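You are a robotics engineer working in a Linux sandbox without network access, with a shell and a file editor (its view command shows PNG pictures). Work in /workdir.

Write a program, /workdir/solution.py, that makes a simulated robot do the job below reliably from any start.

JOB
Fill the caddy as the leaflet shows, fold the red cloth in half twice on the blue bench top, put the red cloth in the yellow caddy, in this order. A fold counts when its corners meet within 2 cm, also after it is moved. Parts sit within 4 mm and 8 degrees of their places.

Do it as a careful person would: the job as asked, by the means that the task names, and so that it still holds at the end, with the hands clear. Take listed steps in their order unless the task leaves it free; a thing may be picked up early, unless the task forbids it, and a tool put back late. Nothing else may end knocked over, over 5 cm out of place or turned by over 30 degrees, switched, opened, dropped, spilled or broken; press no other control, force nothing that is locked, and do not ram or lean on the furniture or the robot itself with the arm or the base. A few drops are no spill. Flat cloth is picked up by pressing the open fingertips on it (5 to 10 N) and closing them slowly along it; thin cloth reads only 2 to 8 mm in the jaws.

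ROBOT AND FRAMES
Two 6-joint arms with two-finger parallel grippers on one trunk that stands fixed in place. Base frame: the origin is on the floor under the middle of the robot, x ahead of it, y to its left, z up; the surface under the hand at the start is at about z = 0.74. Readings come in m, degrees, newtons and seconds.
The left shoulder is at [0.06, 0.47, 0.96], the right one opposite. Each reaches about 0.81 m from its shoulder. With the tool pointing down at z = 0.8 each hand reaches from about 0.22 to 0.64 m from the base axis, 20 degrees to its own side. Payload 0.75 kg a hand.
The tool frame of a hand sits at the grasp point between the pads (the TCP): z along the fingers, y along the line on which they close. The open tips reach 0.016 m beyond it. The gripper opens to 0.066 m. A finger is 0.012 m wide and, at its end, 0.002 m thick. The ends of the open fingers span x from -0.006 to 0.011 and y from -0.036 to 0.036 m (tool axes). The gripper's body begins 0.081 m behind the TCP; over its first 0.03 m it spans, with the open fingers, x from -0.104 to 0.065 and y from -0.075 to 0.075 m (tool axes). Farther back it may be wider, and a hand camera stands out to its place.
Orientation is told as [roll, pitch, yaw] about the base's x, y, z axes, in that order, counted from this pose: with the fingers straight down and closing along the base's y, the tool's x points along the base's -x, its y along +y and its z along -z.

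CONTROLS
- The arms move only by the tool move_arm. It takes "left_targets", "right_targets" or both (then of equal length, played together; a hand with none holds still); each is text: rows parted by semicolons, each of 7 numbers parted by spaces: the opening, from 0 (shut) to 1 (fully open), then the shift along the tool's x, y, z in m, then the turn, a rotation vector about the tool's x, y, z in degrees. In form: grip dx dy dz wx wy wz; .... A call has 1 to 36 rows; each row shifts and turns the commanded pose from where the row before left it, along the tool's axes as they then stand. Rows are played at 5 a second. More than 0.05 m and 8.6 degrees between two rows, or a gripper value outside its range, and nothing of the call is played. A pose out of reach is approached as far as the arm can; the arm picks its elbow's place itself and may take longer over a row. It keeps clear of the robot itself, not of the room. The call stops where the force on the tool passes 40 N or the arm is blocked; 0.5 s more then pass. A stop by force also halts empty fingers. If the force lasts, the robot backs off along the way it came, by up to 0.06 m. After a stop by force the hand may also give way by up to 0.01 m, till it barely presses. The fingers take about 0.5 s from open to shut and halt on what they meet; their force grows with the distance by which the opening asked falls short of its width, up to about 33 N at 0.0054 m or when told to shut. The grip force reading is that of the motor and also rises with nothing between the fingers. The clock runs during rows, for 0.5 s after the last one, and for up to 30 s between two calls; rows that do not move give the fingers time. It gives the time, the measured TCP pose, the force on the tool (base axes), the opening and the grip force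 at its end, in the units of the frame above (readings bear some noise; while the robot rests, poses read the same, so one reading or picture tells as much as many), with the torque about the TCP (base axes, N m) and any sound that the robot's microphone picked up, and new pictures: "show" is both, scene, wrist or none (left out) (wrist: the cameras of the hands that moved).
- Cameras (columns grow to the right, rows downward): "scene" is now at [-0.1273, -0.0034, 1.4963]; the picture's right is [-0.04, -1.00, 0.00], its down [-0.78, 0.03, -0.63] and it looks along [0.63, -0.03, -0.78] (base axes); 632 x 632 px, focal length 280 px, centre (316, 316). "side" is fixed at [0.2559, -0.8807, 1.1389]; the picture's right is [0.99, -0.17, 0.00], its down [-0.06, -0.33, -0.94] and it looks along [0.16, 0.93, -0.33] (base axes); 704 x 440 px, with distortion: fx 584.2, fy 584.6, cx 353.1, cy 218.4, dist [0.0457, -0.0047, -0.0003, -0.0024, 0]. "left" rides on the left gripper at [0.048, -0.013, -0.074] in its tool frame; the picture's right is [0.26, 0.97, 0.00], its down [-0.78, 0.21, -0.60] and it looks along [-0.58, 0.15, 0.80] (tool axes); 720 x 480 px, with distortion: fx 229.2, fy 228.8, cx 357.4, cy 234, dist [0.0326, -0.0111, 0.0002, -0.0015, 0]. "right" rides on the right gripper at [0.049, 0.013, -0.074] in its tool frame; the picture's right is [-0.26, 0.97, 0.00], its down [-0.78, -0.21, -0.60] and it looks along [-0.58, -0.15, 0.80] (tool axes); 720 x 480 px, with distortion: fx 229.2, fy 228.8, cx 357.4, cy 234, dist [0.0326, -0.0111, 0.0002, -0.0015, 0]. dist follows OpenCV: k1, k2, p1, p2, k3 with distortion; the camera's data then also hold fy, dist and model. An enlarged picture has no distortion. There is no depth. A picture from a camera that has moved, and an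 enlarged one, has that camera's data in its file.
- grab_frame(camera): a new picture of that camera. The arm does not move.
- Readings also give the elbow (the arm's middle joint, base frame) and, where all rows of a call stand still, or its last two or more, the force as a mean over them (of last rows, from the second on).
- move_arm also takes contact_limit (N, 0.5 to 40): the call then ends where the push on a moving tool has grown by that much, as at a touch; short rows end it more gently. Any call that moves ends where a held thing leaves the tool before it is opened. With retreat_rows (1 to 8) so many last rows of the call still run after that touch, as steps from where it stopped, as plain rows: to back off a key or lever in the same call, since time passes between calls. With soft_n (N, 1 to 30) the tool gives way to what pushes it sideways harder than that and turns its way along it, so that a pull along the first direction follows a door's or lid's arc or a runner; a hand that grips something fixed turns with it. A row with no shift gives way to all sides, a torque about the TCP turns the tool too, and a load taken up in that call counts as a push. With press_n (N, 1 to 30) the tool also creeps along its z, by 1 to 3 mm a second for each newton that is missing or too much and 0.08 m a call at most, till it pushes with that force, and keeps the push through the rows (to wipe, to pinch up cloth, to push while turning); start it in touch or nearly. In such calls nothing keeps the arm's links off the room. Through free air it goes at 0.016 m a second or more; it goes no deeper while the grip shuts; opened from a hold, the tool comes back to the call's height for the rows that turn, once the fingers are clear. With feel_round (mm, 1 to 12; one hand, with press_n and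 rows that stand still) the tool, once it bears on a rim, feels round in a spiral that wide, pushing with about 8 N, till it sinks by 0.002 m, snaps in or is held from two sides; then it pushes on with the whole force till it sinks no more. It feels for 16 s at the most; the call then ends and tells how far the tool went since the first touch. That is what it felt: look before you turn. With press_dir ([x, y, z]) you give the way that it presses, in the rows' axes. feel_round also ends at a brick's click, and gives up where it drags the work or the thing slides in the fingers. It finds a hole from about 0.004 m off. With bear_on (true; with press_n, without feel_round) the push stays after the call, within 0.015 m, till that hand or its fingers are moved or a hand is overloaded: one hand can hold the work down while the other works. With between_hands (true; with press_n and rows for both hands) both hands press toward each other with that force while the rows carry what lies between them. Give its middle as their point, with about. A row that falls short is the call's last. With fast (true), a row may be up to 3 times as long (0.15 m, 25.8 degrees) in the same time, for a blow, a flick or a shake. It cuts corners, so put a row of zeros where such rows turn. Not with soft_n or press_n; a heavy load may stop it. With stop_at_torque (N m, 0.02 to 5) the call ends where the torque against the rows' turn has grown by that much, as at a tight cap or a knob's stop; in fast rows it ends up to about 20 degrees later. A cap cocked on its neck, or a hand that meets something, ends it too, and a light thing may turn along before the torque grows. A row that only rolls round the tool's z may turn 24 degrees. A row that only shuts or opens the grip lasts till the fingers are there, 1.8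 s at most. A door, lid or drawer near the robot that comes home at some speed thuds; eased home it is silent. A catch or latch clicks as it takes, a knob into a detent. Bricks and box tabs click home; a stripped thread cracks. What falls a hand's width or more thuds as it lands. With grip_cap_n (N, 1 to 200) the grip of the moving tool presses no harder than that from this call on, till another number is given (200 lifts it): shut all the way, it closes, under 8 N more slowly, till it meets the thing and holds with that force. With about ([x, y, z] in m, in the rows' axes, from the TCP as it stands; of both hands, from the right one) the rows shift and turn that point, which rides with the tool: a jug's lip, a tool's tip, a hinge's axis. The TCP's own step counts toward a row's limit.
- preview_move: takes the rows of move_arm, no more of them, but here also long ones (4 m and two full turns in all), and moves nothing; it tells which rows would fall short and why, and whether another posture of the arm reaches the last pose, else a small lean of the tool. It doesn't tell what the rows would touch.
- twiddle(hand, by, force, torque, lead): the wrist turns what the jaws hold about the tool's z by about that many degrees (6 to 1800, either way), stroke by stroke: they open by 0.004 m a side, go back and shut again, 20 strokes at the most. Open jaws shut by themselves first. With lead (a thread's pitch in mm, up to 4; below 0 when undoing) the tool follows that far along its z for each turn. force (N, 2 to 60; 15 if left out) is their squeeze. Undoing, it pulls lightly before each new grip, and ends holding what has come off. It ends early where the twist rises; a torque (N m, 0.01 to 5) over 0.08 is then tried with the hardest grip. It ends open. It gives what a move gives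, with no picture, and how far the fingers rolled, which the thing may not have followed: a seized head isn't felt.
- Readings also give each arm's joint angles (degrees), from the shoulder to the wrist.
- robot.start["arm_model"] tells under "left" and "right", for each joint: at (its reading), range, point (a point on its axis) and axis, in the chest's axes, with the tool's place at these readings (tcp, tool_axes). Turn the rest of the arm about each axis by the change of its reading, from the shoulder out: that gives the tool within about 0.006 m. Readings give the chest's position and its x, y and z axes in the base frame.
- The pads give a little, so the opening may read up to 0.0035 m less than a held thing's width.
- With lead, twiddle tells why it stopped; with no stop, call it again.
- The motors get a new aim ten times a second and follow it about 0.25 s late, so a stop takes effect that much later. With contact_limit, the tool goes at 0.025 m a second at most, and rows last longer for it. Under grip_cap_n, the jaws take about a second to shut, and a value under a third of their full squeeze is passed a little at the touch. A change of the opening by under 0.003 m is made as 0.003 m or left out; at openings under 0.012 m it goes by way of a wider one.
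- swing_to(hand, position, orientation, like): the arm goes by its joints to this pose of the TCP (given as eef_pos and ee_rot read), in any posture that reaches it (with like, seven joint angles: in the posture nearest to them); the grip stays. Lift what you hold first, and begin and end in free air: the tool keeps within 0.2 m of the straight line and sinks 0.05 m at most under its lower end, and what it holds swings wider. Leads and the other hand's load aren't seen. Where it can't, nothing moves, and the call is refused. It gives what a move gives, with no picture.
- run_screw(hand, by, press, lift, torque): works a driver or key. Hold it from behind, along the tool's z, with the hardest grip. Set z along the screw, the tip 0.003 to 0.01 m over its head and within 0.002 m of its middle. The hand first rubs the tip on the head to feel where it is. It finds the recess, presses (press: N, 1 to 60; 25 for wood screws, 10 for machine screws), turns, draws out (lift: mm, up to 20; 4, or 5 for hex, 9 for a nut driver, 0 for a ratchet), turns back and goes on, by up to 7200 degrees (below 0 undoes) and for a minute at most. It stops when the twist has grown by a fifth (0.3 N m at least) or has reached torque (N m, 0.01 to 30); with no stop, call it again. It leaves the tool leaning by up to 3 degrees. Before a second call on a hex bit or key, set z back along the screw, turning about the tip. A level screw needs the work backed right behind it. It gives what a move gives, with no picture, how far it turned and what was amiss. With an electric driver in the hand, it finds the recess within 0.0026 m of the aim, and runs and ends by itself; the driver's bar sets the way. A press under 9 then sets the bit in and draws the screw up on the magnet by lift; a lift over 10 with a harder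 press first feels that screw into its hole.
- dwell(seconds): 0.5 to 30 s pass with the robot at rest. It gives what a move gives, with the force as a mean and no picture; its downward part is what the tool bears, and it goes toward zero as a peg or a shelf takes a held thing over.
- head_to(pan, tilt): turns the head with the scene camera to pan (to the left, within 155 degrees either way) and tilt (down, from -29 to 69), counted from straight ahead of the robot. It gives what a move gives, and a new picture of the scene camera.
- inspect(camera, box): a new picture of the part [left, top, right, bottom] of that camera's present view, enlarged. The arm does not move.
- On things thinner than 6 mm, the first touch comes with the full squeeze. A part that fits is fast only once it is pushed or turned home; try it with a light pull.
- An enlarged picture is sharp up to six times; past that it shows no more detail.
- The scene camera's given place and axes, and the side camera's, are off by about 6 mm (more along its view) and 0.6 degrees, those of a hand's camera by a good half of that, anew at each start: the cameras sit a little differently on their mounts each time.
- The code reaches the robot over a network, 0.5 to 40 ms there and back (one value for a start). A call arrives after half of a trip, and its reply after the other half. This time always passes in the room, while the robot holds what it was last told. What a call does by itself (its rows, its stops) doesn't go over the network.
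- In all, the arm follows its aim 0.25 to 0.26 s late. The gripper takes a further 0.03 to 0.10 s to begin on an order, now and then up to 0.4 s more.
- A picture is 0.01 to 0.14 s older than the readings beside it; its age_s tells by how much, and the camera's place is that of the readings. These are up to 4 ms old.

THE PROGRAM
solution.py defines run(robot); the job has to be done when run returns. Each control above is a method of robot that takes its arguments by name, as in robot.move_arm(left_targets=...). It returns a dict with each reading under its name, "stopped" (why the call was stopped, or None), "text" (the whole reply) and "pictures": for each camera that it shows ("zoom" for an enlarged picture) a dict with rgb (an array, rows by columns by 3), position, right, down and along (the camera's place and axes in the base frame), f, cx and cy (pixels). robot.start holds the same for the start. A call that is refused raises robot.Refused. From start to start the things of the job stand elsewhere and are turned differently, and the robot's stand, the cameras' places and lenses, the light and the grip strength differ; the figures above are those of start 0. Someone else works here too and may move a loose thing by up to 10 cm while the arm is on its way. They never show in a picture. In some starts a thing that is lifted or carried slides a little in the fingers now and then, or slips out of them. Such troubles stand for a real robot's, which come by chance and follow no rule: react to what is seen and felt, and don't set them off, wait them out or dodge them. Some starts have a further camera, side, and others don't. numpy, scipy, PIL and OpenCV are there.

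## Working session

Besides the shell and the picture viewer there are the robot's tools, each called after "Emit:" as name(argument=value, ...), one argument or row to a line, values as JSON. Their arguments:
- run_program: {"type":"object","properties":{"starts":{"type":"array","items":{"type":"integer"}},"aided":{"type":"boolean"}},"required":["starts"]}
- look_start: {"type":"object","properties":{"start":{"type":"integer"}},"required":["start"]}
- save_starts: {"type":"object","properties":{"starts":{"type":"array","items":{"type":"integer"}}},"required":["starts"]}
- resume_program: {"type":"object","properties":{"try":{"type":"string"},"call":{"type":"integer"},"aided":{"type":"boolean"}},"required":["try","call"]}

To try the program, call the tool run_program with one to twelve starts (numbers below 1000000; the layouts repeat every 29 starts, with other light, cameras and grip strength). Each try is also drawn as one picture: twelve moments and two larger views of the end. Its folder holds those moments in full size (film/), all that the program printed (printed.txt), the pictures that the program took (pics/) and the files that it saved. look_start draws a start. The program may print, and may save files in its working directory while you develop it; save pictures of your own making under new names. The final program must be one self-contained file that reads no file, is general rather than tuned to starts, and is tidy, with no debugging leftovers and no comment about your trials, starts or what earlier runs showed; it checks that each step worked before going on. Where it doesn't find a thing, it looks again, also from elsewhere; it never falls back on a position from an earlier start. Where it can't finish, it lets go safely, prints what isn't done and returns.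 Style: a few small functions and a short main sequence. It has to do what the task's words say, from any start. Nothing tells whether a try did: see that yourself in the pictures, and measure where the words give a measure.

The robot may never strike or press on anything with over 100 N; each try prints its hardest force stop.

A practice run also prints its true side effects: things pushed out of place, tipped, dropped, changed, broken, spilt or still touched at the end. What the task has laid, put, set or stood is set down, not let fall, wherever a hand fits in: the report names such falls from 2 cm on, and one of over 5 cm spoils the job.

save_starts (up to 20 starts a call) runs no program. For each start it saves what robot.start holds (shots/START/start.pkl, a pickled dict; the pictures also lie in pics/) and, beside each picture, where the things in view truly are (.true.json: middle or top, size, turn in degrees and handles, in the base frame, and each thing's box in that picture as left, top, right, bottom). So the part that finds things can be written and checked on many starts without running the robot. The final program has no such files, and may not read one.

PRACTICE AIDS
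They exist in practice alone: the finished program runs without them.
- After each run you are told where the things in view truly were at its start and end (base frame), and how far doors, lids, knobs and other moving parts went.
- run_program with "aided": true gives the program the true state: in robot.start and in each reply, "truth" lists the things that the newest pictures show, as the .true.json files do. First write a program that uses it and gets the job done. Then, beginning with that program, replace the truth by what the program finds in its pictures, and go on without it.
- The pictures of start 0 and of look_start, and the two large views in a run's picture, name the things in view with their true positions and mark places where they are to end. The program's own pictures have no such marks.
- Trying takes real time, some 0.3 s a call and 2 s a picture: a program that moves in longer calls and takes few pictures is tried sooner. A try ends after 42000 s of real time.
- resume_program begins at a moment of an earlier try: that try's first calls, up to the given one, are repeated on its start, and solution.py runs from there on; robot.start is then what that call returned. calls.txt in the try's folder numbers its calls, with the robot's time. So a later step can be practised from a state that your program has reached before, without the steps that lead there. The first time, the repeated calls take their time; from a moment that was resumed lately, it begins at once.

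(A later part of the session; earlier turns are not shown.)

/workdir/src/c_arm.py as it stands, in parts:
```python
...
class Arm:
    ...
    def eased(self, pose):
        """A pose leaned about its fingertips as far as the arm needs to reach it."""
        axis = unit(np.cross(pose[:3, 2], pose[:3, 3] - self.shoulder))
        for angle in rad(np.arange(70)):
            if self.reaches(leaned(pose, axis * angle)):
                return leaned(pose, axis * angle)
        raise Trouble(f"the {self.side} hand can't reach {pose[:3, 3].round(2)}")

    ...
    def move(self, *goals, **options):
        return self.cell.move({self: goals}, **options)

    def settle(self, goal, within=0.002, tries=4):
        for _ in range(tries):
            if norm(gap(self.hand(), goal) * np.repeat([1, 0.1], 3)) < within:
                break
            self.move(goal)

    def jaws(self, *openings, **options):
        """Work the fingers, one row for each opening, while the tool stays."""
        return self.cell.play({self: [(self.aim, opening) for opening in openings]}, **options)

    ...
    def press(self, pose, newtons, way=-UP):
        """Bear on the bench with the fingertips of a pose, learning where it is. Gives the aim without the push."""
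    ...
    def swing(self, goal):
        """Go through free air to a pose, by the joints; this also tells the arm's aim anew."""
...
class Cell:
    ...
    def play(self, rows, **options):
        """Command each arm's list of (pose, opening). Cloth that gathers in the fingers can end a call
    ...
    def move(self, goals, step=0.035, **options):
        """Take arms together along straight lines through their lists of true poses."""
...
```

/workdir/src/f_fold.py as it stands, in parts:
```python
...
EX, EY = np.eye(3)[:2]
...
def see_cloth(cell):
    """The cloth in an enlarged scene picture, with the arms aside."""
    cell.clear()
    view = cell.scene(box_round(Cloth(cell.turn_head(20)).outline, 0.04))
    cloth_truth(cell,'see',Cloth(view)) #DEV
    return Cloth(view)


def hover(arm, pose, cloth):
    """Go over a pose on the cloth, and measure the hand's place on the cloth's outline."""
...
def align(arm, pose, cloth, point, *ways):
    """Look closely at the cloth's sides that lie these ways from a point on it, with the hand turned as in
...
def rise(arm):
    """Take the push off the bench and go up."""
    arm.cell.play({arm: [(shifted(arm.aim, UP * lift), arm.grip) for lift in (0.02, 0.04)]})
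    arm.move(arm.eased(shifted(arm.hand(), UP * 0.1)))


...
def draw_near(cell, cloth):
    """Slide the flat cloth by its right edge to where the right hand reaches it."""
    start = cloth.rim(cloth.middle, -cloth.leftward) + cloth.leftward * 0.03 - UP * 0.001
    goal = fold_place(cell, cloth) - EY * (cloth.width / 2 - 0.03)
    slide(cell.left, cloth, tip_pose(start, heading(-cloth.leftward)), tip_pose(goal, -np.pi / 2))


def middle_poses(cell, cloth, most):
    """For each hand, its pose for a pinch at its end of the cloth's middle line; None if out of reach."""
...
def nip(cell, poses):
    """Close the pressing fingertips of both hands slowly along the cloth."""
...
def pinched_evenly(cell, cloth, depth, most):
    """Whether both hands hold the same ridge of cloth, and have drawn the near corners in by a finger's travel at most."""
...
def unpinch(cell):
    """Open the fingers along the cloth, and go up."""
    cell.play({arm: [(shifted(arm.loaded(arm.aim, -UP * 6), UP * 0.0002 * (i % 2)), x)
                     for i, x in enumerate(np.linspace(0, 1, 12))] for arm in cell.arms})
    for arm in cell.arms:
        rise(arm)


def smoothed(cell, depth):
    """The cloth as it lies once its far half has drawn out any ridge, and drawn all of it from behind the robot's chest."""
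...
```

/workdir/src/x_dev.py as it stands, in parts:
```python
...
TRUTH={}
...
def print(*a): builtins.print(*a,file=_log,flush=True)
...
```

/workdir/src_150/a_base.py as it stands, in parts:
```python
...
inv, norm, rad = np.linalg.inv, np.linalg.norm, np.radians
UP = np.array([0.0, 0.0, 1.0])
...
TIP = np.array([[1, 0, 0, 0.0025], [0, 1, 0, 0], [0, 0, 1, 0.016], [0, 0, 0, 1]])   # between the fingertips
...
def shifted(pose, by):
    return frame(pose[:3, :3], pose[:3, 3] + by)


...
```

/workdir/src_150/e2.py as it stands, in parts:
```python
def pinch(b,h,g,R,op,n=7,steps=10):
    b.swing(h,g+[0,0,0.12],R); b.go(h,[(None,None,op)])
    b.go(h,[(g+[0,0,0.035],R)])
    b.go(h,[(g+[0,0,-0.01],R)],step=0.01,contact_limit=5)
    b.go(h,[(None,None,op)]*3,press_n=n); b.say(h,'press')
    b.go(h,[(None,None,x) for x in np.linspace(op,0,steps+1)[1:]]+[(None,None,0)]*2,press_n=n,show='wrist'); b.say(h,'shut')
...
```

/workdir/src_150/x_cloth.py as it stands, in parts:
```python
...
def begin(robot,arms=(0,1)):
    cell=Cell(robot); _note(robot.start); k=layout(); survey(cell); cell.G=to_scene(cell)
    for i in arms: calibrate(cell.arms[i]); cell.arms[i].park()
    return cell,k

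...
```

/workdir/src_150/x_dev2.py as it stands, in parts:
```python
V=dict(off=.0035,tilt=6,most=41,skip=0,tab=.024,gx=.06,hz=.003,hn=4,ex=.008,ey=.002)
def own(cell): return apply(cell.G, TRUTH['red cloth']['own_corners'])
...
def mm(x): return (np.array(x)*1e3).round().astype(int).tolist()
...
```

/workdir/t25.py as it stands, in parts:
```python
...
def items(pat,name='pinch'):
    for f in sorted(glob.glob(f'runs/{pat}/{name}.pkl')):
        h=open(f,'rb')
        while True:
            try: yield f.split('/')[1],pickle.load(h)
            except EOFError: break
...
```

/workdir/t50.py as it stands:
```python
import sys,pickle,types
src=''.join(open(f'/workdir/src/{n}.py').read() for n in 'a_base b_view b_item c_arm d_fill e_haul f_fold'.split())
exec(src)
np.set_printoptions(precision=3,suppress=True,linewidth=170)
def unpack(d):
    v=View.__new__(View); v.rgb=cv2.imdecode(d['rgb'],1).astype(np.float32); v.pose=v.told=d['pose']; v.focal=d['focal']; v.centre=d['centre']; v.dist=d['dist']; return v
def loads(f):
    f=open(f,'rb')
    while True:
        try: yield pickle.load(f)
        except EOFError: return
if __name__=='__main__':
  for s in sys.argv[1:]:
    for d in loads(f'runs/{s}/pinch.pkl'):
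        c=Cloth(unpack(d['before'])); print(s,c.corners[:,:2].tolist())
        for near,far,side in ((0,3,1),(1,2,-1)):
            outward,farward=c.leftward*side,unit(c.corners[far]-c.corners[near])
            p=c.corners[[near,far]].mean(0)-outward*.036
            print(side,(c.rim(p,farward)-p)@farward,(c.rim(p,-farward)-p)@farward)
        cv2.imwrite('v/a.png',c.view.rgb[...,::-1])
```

```bash
cd /workdir; sed -n '/SAVE fill/,$p' runs/154_start346/log.txt | grep -vE "^(  seen|felt|over)" | cut -c1-200 | head -120; sed -n 43,56p src/x_dev2.py
```

```text
SAVE fill 383.1
C see 384.5 [261, 428, 1] rel [[20, -382, 1], [318, -377, 0], [299, 5, 0]] S 493 pairs 299 298 0.743 1.0 
C see 385.6 [261, 428, 1] rel [[20, -382, 1], [318, -377, 0], [299, 5, 0]] S 493 pairs 299 298 0.743 1.0 
ridges [0, 2]
sight left 56 154 [-1.5  2.2  0.4  0.2  0.2  0.2] True
slid l t 394.5 [0.4   0.057 0.757] [ 4.7  6.2  0.1  0.2 -0.3  0.9] F [10.7, -9.9, 6.1] gap 0.0652 0.1
C see 400.0 [263, 425, 1] rel [[-14, -380, 1], [282, -401, 0], [297, -19, 0]] S 490 pairs 298 297 0.742 1.0 
ridges [1, 4]
sight left 106 149 [-0.1 -3.2  0.6  0.1  0.   0. ] True
sight right 105 149 [-2.1  4.6  0.1 -0.3  0.  -0. ] True
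align [0, 0, 0]
astray l 4
astray l -3
astray l 3
astray r -2
land [(2.8, 0.3, -0.0), (2.4, 3.3, -0.3)]
STOP 444.1 stopped in row 10 (left hand): the held thing left the tool; the commanded pose is now the [([0.4051, 0.3921, 0.7597], [0.6, -1.1, 5.3])]
FIRM [(0.0025, 6.8), (0.0029, 8.6)]
Q | t6 9 [11, 28] =25 g18 | t14 -4 [23, 18] =-9 g22
drawn [9, 24]
kinks 1132
C see 467.0 [244, 417, 1] rel [[-5, -382, 1], [289, -395, 0], [289, -13, 0]] S 489 pairs 289 294 0.75 1.0 
ridges [10, 8]
sight left 104 152 [-0.3  0.1 -0.1  0.1  0.1  0. ] True
sight right 105 152 [-0.9  0.7  0.7 -0.2 -0.1  0.1] True
align [1, 0, 0]
astray l 5
astray l 0
astray r 1
land [(0.0, 0.0, 0.0), (-1.0, -0.7, -0.1)]
STOP 502.0 stopped in row 10 (right hand): the held thing left the tool; the commanded pose is now th [([0.3735, 0.0241, 0.7624], [4.7, 5.9, 2.7])]
Q | t6 -6 [12, 31] =13 g18 | t10 -10 [15, 20] =-5 g22
drawn [21, 17]
kinks 1429
C see 529.9 [240, 419, 1] rel [[-10, -377, 1], [280, -398, 0], [282, -17, 0]] S 486 pairs 283 291 0.755 1.0 
ridges [17, 14]
sight left 55 150 [-0.7  0.9  0.2 -0.2 -0.   0.2] True
slid l t 539.5 [0.478 0.266 0.757] [-2.5 -0.2 -0.7  0.3  0.4 -0.1] F [-11.0, 3.8, 8.4] gap 0.0659 0.1
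C see 544.7 [264, 417, 1] rel [[-16, -371, 1], [278, -398, 0], [285, -17, 0]] S 485 pairs 286 295 0.753 1.0 
ridges [14, 5]
sight left 43 148 [ 0.   0.6 -0.5 -0.2  0.1  0.1] True
slid l t 553.3 [0.5   0.349 0.757] [-2.2 -0.5 -0.7  0.1  0.4  0.1] F [-11.8, 1.9, 7.6] gap 0.0659 0.0
C see 558.2 [294, 432, 1] rel [[-41, -375, 1], [249, -418, 0], [282, -38, 0]] S 486 pairs 285 293 0.751 1.0 
sight left 89 139 [ 0.7  0.2 -0.7  0.1  0.2 -0.1] True
sight right 92 139 [-0.1  0.   0.5 -0.1  0.  -0.1] True
align [1, 0, 0]
astray l 3
astray r 1
land [(2.8, 1.3, -0.3), (-1.2, -0.9, -0.2)]
STOP 587.3 stopped in row 10 (right hand): the held thing left the tool; the commanded pose is now th [([0.3823, 0.0318, 0.7637], [5.3, 7.4, 2.5])]
FIRM [(0.0025, 6.2)]
Q | t6 -6 [19, 27] =2 g18 | t14 -10 [16, 19] =-8 g22
drawn [35, 19]
kinks 1309
C see 609.5 [311, 434, 1] rel [[-70, -368, 1], [218, -422, 0], [244, -41, 0]] S 475 pairs 248 293 0.76 0.95 
ridges [53, 6]
sight left 43 134 [-0.2  0.6  0.4 -0.2  0.1  0.1] True
slid l t 620.2 [0.567 0.33  0.757] [ 0.6 -0.9 -0.8 -0.  -0.5  0.4] F [-13.3, 3.6, 11.0] gap 0.0659 0.0
C see 625.4 [361, 449, 1] rel [[-95, -367, 1], [190, -447, 0], [262, -73, 0]] S 486 pairs 272 296 0.757 1.0 
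ridges [27, 6]
sight left 82 123 [ 0.7 -0.5 -0.5  0.1  0.2 -0.1] True
sight right 88 123 [-0.5  0.6  0.7 -0.  -0.  -0.1] True
align [1, 0, 0]
astray l -2
astray r 0
land [(-2.5, -1.1, 0.0), (-0.5, -0.8, -0.0)]
STOP 656.5 stopped in row 10 (right hand): the held thing left the tool; the commanded pose is now th [([0.3926, 0.0366, 0.7639], [4.0, 6.1, 2.6])]
STOP 659.5 stopped in row 2 (left hand): the held thing left the tool; the commanded pose is now the  [([0.4751, 0.3829, 0.7604], [-1.2, 0.6, -0.1])]
Q | t6 -14 [30, 31] =-13 g29 | t16 -10 [20, 19] =-12 g22
drawn [54, 21]
kinks 1113
C see 674.8 [352, 443, 1] rel [[-75, -365, 1], [201, -439, 0], [268, -66, 0]] S 483 pairs 276 286 0.753 0.98 
ridges [22, 13]
sight left 82 126 [ 0.2 -0.  -0.2  0.1  0.1 -0.1] True
sight right 86 126 [ 0.6  0.1  0.8 -0.  -0.1 -0. ] True
align [0, 0, 0]
astray l -2
astray r -1
land [(-2.5, 0.1, 0.0), (0.6, -2.9, -0.9)]
STOP 703.2 stopped in row 7 (left hand): the held thing left the tool; the commanded pose is now the  [([0.4699, 0.3873, 0.76], [-2.3, -0.3, 3.2])]
Q | t6 -16 [13, 33] =3 g14 | t18 -7 [16, 13] =-10 g22
drawn [34, 29]
kinks 1031
C see 726.3 [360, 437, 1] rel [[-75, -370, 1], [204, -438, 0], [251, -60, 0]] S 483 pairs 258 287 0.758 0.96 
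ridges [41, 13]
sight left 86 129 [-0.1  0.1 -0.   0.1  0.1 -0. ] True
sight right 91 129 [-0.4  0.2  0.5 -0.1  0.  -0. ] True
align [1, 0, 0]
astray l -2
astray r 0
land [(-2.2, 0.1, -0.1), (-0.2, 1.1, -0.4)]
STOP 756.9 stopped in row 10 (left hand): the held thing left the tool; the commanded pose is now the [([0.4685, 0.3791, 0.76], [0.8, 1.0, 2.8])]
FIRM [(0.0025, 8.4), (0.0029, 7.7)]
Q | t6 -16 [-7, 21] =12 g18 | t18 -11 [17, 34] =6 g25
drawn [32, 22]
kinks 845
C see 779.8 [352, 432, 1] rel [[-83, -366, 1], [198, -435, 0], [251, -60, 0]] S 478 pairs 258 290 0.759 0.98 
ridges [41, 11]
sight left 87 127 [-0.1 -0.2  0.3  0.1  0.1 -0. ] True
sight right 90 127 [-0.   0.   0.6 -0.  -0.  -0. ] True
align [0, 0, 0]
astray l -1
astray r 0
land [(-0.5, -1.0, 0.1), (0.5, -1.9, 0.0)]
STOP 807.4 stopped in row 10 (right hand): the held thing left the tool; the commanded pose is now th [([0.3943, 0.0218, 0.7634], [4.3, 6.7, 2.7])]
FIRM [(0.0029, 8.8)]
Q | t6 -14 [-9, 25] =21 g18 | t14 -8 [17, 16] =-9 g22
drawn [32, 23]
kinks 933
the fingers don't get hold of the cloth's middle; trying again
C see 836.4 [331, 426, 1] rel [[-77, -365, 1], [206, -439, 0], [276, -67, 0]] S 485 pairs 284 293 0.748 1.0 
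C see 837.5 [331, 426, 1] rel [[-77, -365, 1], [206, -439, 0], [276, -67, 0]] S 485 pairs 284 293 0.748 1.0 
ridges [17, 8]
sight left 81 126 [-0.   0.2  0.1  0.1  0.1  0. ] True
sight right 83 126 [-0.2  0.1  0.3 -0.1  0.   0. ] True
align [0, 0, 0]
astray l -2
astray r -2
land [(-1.8, 0.4, -0.1), (2.0, 1.5, -0.2)]
STOP 867.0 stopped in row 10 (left hand): the held thing left the tool; the commanded pose is now the [([0.455, 0.3708, 0.76], [0.5, 0.0, 4.0])]
def pinch_note(cell,poses,A):
    if not TRUTH: return
    C=ab(cell,poses)
    print('Q',*[f"| t{np.degrees(np.arccos(-poses[a][2,2])):.0f} {mm(A[i,0]-A[i,1])} {mm(A[i]-C[i])} ={mm(C[i,0]-C[i,1])} g{a.reading('finger_gap')*1e4:.0f}" for i,a in enumerate(poses)])
    pickle.dump(dict(before=pack(cell.cloth.view),after=pack(cell.view),tips=[a.tip() for a in poses],own=own(cell),A=A,C=C,gaps=[a.reading('finger_gap') for a in poses]),open('pinch.pkl','ab'))
def lnote(cell,tag):
    if not TRUTH: return
    cell.scene([[.28,-.03,.74],[.6,-.03,.74],[.55,.25,.92],[.28,.25,.74]]); c=own(cell); l,r=cell.left.tip(),cell.right.tip()
    print('L',tag,'left',mm(c[0]-l),mm(c[3]-l),'right',mm(c[1]-r),mm(c[2]-r),'pairs',spread(c[[0,3]]),spread(c[[1,2]]),'bend',[round(float(a.bend(a.hand())),2) for a in cell.arms])
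def land_note(cell,poses):
    c=cell.cloth
    print('land',[(round(float((a.tip()-(p@TIP)[:3,3])@c.ahead*1e3),1),round(float((a.tip()-(p@TIP)[:3,3])@c.leftward*1e3),1),round(float(np.degrees(gap(p,a.hand())[3:]@c.leftward)),1)) for a,p in poses.items()])
    if V.get('cross'):
        for a,k in ((cell.right,[0,3]),(cell.left,[1,2])): a.look(box_round(c.corners[k],np.array([.015,0,.01])))
```

```bash
cd /workdir && cat > t100.py <<'E'
from t50 import *
ims=[]
for d in list(loads(f'runs/{sys.argv[1]}/pinch.pkl'))[:int(sys.argv[2])]:
    for k in ('before','after'):
        ims.append(cv2.resize(unpack(d[k]).rgb[...,::-1],(400,400),interpolation=cv2.INTER_AREA))
while len(ims)%4: ims.append(ims[0]*0)
cv2.imwrite('m1.png',np.vstack([np.hstack(ims[i:i+4]) for i in range(0,len(ims),4)]))
E
python3 t100.py 154_start346 6; for r in 144 145 146 150 151 153 154; do for d in runs/${r}_*; do echo -n "${d#runs/}: "; grep -hE "^(Q |kinks|drawn)" $d/log.txt 2>/dev/null | sed -E 's/Q \|.*=(-?[0-9]+) g.*=(-?[0-9]+) g.*/| Q \1 \2/; s/drawn //' | head -9 | tr '\n' ' '; echo; done; done | grep -v ": $" | cut -c1-160 | tail -42
```

```text
146_start289: | Q 6 6 [28, 16] | Q 5 7 [28, 20] | Q 0 5 [26, 22] 
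146_start297: | Q -2 5 [25, 15] | Q -1 6 [27, 15] | Q -2 7 [28, 16] 
146_start302: | Q 4 3 [24, 17] | Q 2 2 [22, 17] | Q 1 5 [29, 18] 
146_start304: | Q 7 9 [24, 15] | Q 9 8 [24, 24] | Q 8 12 [27, 17] 
150_start318: | Q -8 -4 [18, 16] kinks 0 
150_start319: | Q 3 1 [17, 16] kinks 380 | Q 11 1 [24, 20] kinks 1273 | Q 0 2 [25, 16] kinks 267 
150_start320: | Q 6 7 [21, 19] kinks 0 
150_start322: | Q 1 4 [23, 20] kinks 0 
150_start324: | Q 7 5 [21, 22] kinks 0 
150_start325: | Q 3 0 [23, 19] kinks 0 
150_start326: | Q 6 6 [18, 18] kinks 0 
150_start327: | Q -8 -1 [20, 21] kinks 0 
150_start328: | Q 1 0 [17, 15] kinks 0 
150_start329: | Q 1 -1 [20, 21] kinks 0 
150_start330: | Q 11 9 [15, 13] kinks 0 
151_start33: | Q -4 -2 [21, 18] kinks 0 
151_start4: | Q -13 -10 [21, 16] kinks 0 
151_start62: | Q 0 5 [22, 19] kinks 0 
151_start91: | Q -9 -4 [24, 19] kinks 266 
153_start120: | Q -4 0 [22, 21] kinks 0 
153_start149: | Q -6 -2 [21, 23] kinks 0 
153_start33: | Q 0 -1 [25, 22] kinks 0 
153_start331: | Q -3 0 [23, 15] kinks 0 
153_start332: | Q -3 2 [24, 18] kinks 0 
153_start333: | Q -1 0 [19, 15] kinks 0 
153_start334: | Q -14 -1 [20, 16] kinks 0 
153_start335: | Q 1 1 [20, 19] kinks 0 
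153_start336: | Q -3 -1 [24, 17] kinks 0 
153_start337: | Q 15 6 [18, 20] kinks 0 
153_start338: | Q 3 3 [18, 16] kinks 0 
153_start62: | Q 3 4 [19, 15] kinks 478 | Q -1 28 [23, 20] kinks 645 | Q -4 5 [26, 23] kinks 25 
154_start120: | Q -4 -2 [22, 20] kinks 0 
154_start178: | Q 0 1 [20, 19] kinks 0 
154_start339: | Q -6 -10 [17, 20] kinks 0 
154_start340: | Q -2 0 [23, 19] kinks 0 
154_start341: | Q 0 2 [23, 17] kinks 0 
154_start342: | Q -1 0 [19, 14] kinks 0 
154_start343: | Q -12 -4 [21, 20] kinks 0 
154_start344: | Q -1 1 [23, 19] kinks 0 
154_start346: | Q 25 -9 [9, 24] kinks 1132 | Q 13 -5 [21, 17] kinks 1429 | Q 2 -8 [35, 19] kinks 1309 
154_start347: | Q 2 6 [21, 16] kinks 0 
154_start348: | Q -1 -1 [25, 18] kinks 0 [ WARN:0@0.595] global loadsave.cpp:1063 imwrite_ Unsupported depth image for selected encoder is fallbacked to CV_8U.
```

View /workdir/m1.png

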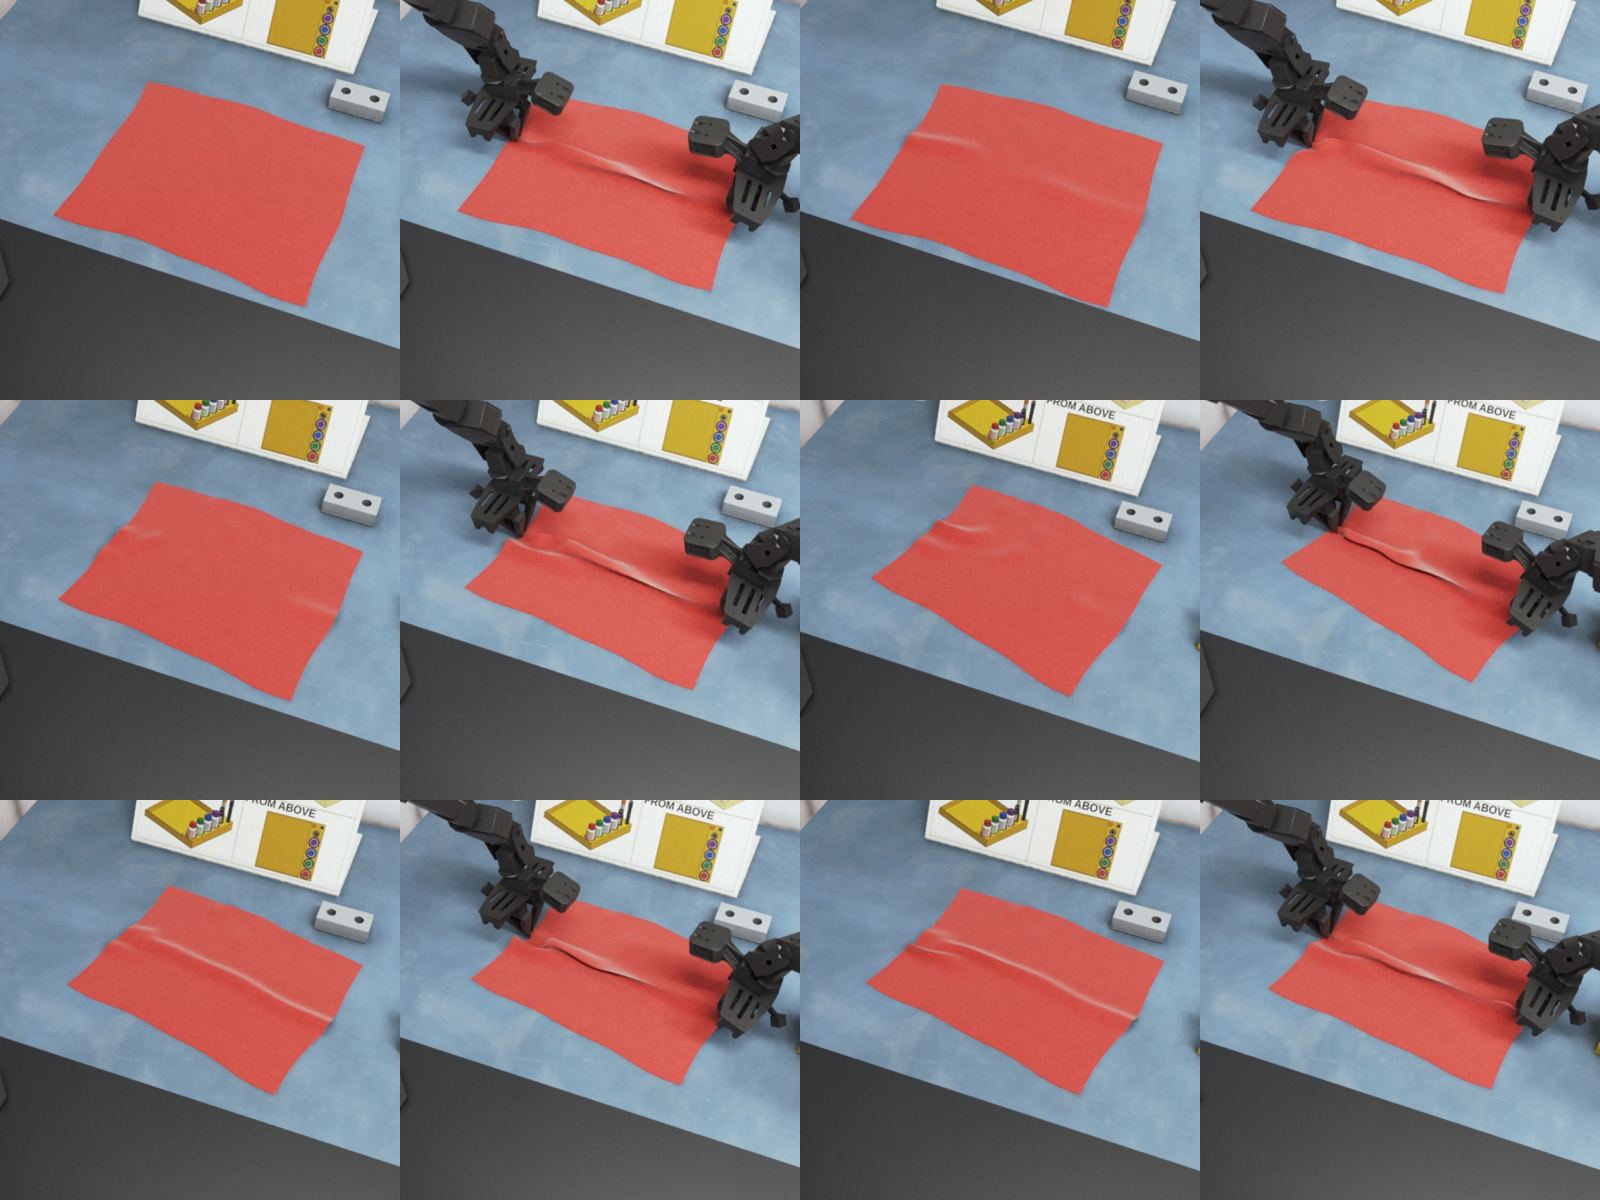

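```bash
cd /workdir && cat mk.sh; ls -t src | head -12; cat src/m1.py src/l3.py; for r in 148 149; do for d in runs/${r}_*; do echo -n "${d#runs/}: "; grep -hE "^(Q |kinks|ridges)" $d/log.txt 2>/dev/null | sed -E 's/Q \|.*=(-?[0-9]+) g.*=(-?[0-9]+) g.*/| Q \1 \2/; s/ridges /r/' | head -16 | tr '\n' ' '; echo; done; done | cut -c1-200
```

```text
#!/bin/bash
cd /workdir; cat src/a_base.py src/b_view.py src/b_item.py src/c_arm.py $(for f in "$@"; do echo src/$f.py; done) > solution.py; python3 -m py_compile solution.py; date
f_fold.py
g_main.py
c_arm.py
e_haul.py
x_dev.py
m4.py
x_dev2.py
m3.py
b_view.py
d_fill.py
b_item.py
m2.py
_creep=Arm.creep
def probe(arm,part,tag):
    H=arm.hand(); v=arm.look(); eye,_,met=fit_caddy(v,arm.cell.caddy,(0.005,0.03),(8,5,3,3)); Y=frame(turn(UP*(heading(H[:,1])-np.pi/2)))[:3,:3]
    pose,sh=fit_part(v,part,H@arm.held,(.003,.003,.004,.02,.02)); T=eye@inv(v.pose); t=TRUTH[N[part.name]]
    print('  P',tag,met.sum(),'hand off',((T@H-H)[:3,3]@Y*1e3).round(1),(gap(H,T@H)[3:]@Y*57.3).round(1),'est tilt',((H@arm.held)[:3,2]@Y*57.3).round(1)[:2],'fit',(pose[:3,2]@Y*57.3).round(1)[:2],'vis',((T@pose)[:3,2]@Y*57.3).round(1)[:2],'footz',round(((H@arm.held)[2,3]-BENCH)*1e3,1),t['tilt'],t['centre'])
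def creep(self,p,s):
    r=_creep(self,p,s); probe(self,PARTS[6],'c'); return r
Arm.creep=creep
@guarded
def run(robot):
    cell,k=begin(robot); part=PARTS[6]
    view=overview(cell); pose=locate(cell,view,part,[]); spots=free_spots(cell,view)
    arm,goal,grip,yaw=choose_move(cell,spots,part,pose[:3,3]); print('plan',k,arm.side,goal[:3,3],np.degrees([np.arccos(-grip[2,2]),yaw]))
    take(arm,part,pose,grip)
    global let_go
    lg=let_go
    def let_go(arm,room):
        probe(arm,part,'eased'); arm.jaws(*np.minimum((np.r_[0.003, 0.007, room] + arm.reading("finger_gap")) / 0.066, 1))
        for i in range(4): probe(arm,part,'open')
        lg(arm,.008)
    set_down(arm,part,goal,yaw)
def topple(cell,part,rng):
    view=overview(cell); spots,pose=free_spots(cell,view),locate(cell,view,part,[])
    arm,goal,grip,yaw=choose_move(cell,spots,part,pose[:3,3])
    take(arm,part,pose,grip)
    for _ in range(3000):
        spot=spots[rng.integers(len(spots))] if part.height>.1 or _>300 else pose[:3,3]
        goal=frame(turn(along(rng.uniform(0,6.3))*rad(35))@turn(UP*rng.uniform(-1,1)),spot+UP*(part.radius*.6+.006))
        if arm.manages(goal@inv(arm.held)) and (goal@inv(arm.held))[0,3]-.1*(goal@inv(arm.held))[0,2]>.28: break
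    arm.carry(arm.raised(goal@inv(arm.held),.12)); arm.move(goal@inv(arm.held),step=.02); let_go(arm,.035); cell.call('dwell',seconds=2)
    overview(cell); print('TOPPLED',part.name,TRUTH[N[part.name]]['centre'],TRUTH[N[part.name]]['tilt'])
@guarded
def run(robot):
    if robot.start['time_s']>1:
        cell=fresh(robot,227)
        for a in cell.arms: calibrate(a); a.park()
        return stow(cell,PARTS[2])
    cell,k=begin(robot); rng=np.random.default_rng(k)
    for part in (PARTS[k%4],PARTS[4+k%3]):
        try: topple(cell,part,rng); save(cell,part.name); print('DONE' if stow(cell,part) else 'FAILED',part.name)
        except Trouble as e: print('FAILED',e); withdraw(cell)
148_start147: r[0, 0] | Q 5 2 
148_start259: r[0, 0] r[0, 5] | Q -11 -4 
148_start260: r[0, 1] | Q -7 -4 
148_start306: r[1, 1] | Q 1 2 
148_start308: r[-1, 0] r[0, 4] | Q 6 -7 
148_start311: r[9, -1] | Q 5 3 
148_start312: r[12, 0] r[4, 1] | Q -6 0 
148_start313: r[0, 1] | Q 1 3 
148_start314: r[2, -1] | Q -11 -4 
148_start315: r[0, 1] | Q 5 6 
149_start252: r[0, -1] | Q -3 -2 
149_start289: r[0, 0] | Q 6 5 
149_start299: r[-1, 2] | Q -5 -3 
149_start302: r[0, 1] | Q -34 4 r[8, 4] | Q 5 7 
149_start304: r[15, 15] r[0, 0] | Q 44 8 r[36, 4] r[18, 2] r[20, 3] | Q 5 6 r[38, 2] r[14, 4] r[21, 2] | Q -14 4 r[22, 3] r[39, 3] r[81, 2] 
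149_start305: r[22, 22] r[2, 0] | Q 20 -16 r[20, 8] r[14, 4] r[16, 5] 
149_start306: r[28, 28] r[-1, 1] | Q 37 0 r[10, 6] | Q -4 -1 
149_start311: r[15, 15] r[7, 7] | Q 4 4 
149_start312: r[22, 22] r[18, 18] r[-1, 6] | Q 30 -2 r[6, 4] | Q -24 -1 r[9, 4] | Q -24 0 r[11, 7] | Q -29 0 r[20, 11] r[14, 10] r[11, 12] | Q -32 -2 r[19, 9] r[16, 14] 
149_start313: r[13, 13] r[-1, 3] | Q 40 2 r[7, 11] | Q 1 4 r[11, 11] r[6, 8] | Q -13 6 r[12, 12] r[10, 9] | Q -20 1 r[18, 8] r[12, 7] r[10, 7] | Q -1 2 
```

```bash
cd /workdir && cat > src/n1.py <<'E'
def iron(cell,poses,inboard):
    for arm,pose in poses.items():
        pose=arm.eased(shifted(pose,np.cross(pose[:3,1],UP)*inboard))
        arm.swing(arm.eased(shifted(pose,UP*.08)))
        arm.jaws(0.2)
        arm.settle(shifted(pose,UP*.03),.003)
        arm.press(pose,8)
        cell.play({arm:[(shifted(arm.aim,UP*0.0002*(i%2)),x) for i,x in enumerate(np.linspace(.25,1,10))]})
        rise(arm)
def show(cell,tag,depth):
    c=see_cloth(cell); o=own(cell); print('R',tag,mm(depth-c.sides),mm([.299-norm(o[0]-o[3]),.299-norm(o[1]-o[2])]),TRUTH['red cloth']['top_z']); cv2.imwrite(f'r_{cell.reply["time_s"]:06.0f}_{tag}.png',c.view.rgb[...,::-1].astype(np.uint8))
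@guarded
def run(robot):
    cell,k=begin(robot); cell.caddy=shifted(cell.caddy,-EY*.3); depth=see_cloth(cell).depth; V['poff']={'left':.011*(-1)**k}; lean=23; n=0
    for attempt in range(5):
        cloth=smoothed(cell,depth if n==0 else 0)
        poses=middle_poses(cell,cloth,lean)
        if any(p is None for p in poses.values()): draw_near(cell,cloth); lean+=10; continue
        for arm,pose in poses.items(): hover(arm,pose,cloth)
        align(cell.left, poses[cell.left], cloth, (poses[cell.left] @ TIP)[:3, 3] - cloth.leftward * 0.035, cloth.ahead)
        cell.left.move(shifted(poses[cell.left], UP * 0.06)); cell.cloth=cloth
        nip(cell,poses); ok=pinched_evenly(cell,cloth,depth,.035); n+=1; V['poff']={}
        if n==3 or n>1 and ok: break
        unpinch(cell); show(cell,'un',depth)
        iron(cell,poses,0); show(cell,'i0',depth)
        iron(cell,poses,.04); show(cell,'i1',depth)
E
./mk.sh d_fill e_haul f_fold x_dev x_dev2 n1; for r in 149; do ls -d runs/${r}_*; done; python3 -c "
for s in (252,289,299,302,304,305,306,311,312,313,346,319): print(s,s%29,end='; ')"
```

```text
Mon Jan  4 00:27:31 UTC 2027
runs/149_start252
runs/149_start289
runs/149_start299
runs/149_start302
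runs/149_start304
runs/149_start305
runs/149_start306
runs/149_start311
runs/149_start312
runs/149_start313
252 20; 289 28; 299 9; 302 12; 304 14; 305 15; 306 16; 311 21; 312 22; 313 23; 346 27; 319 0; 
```

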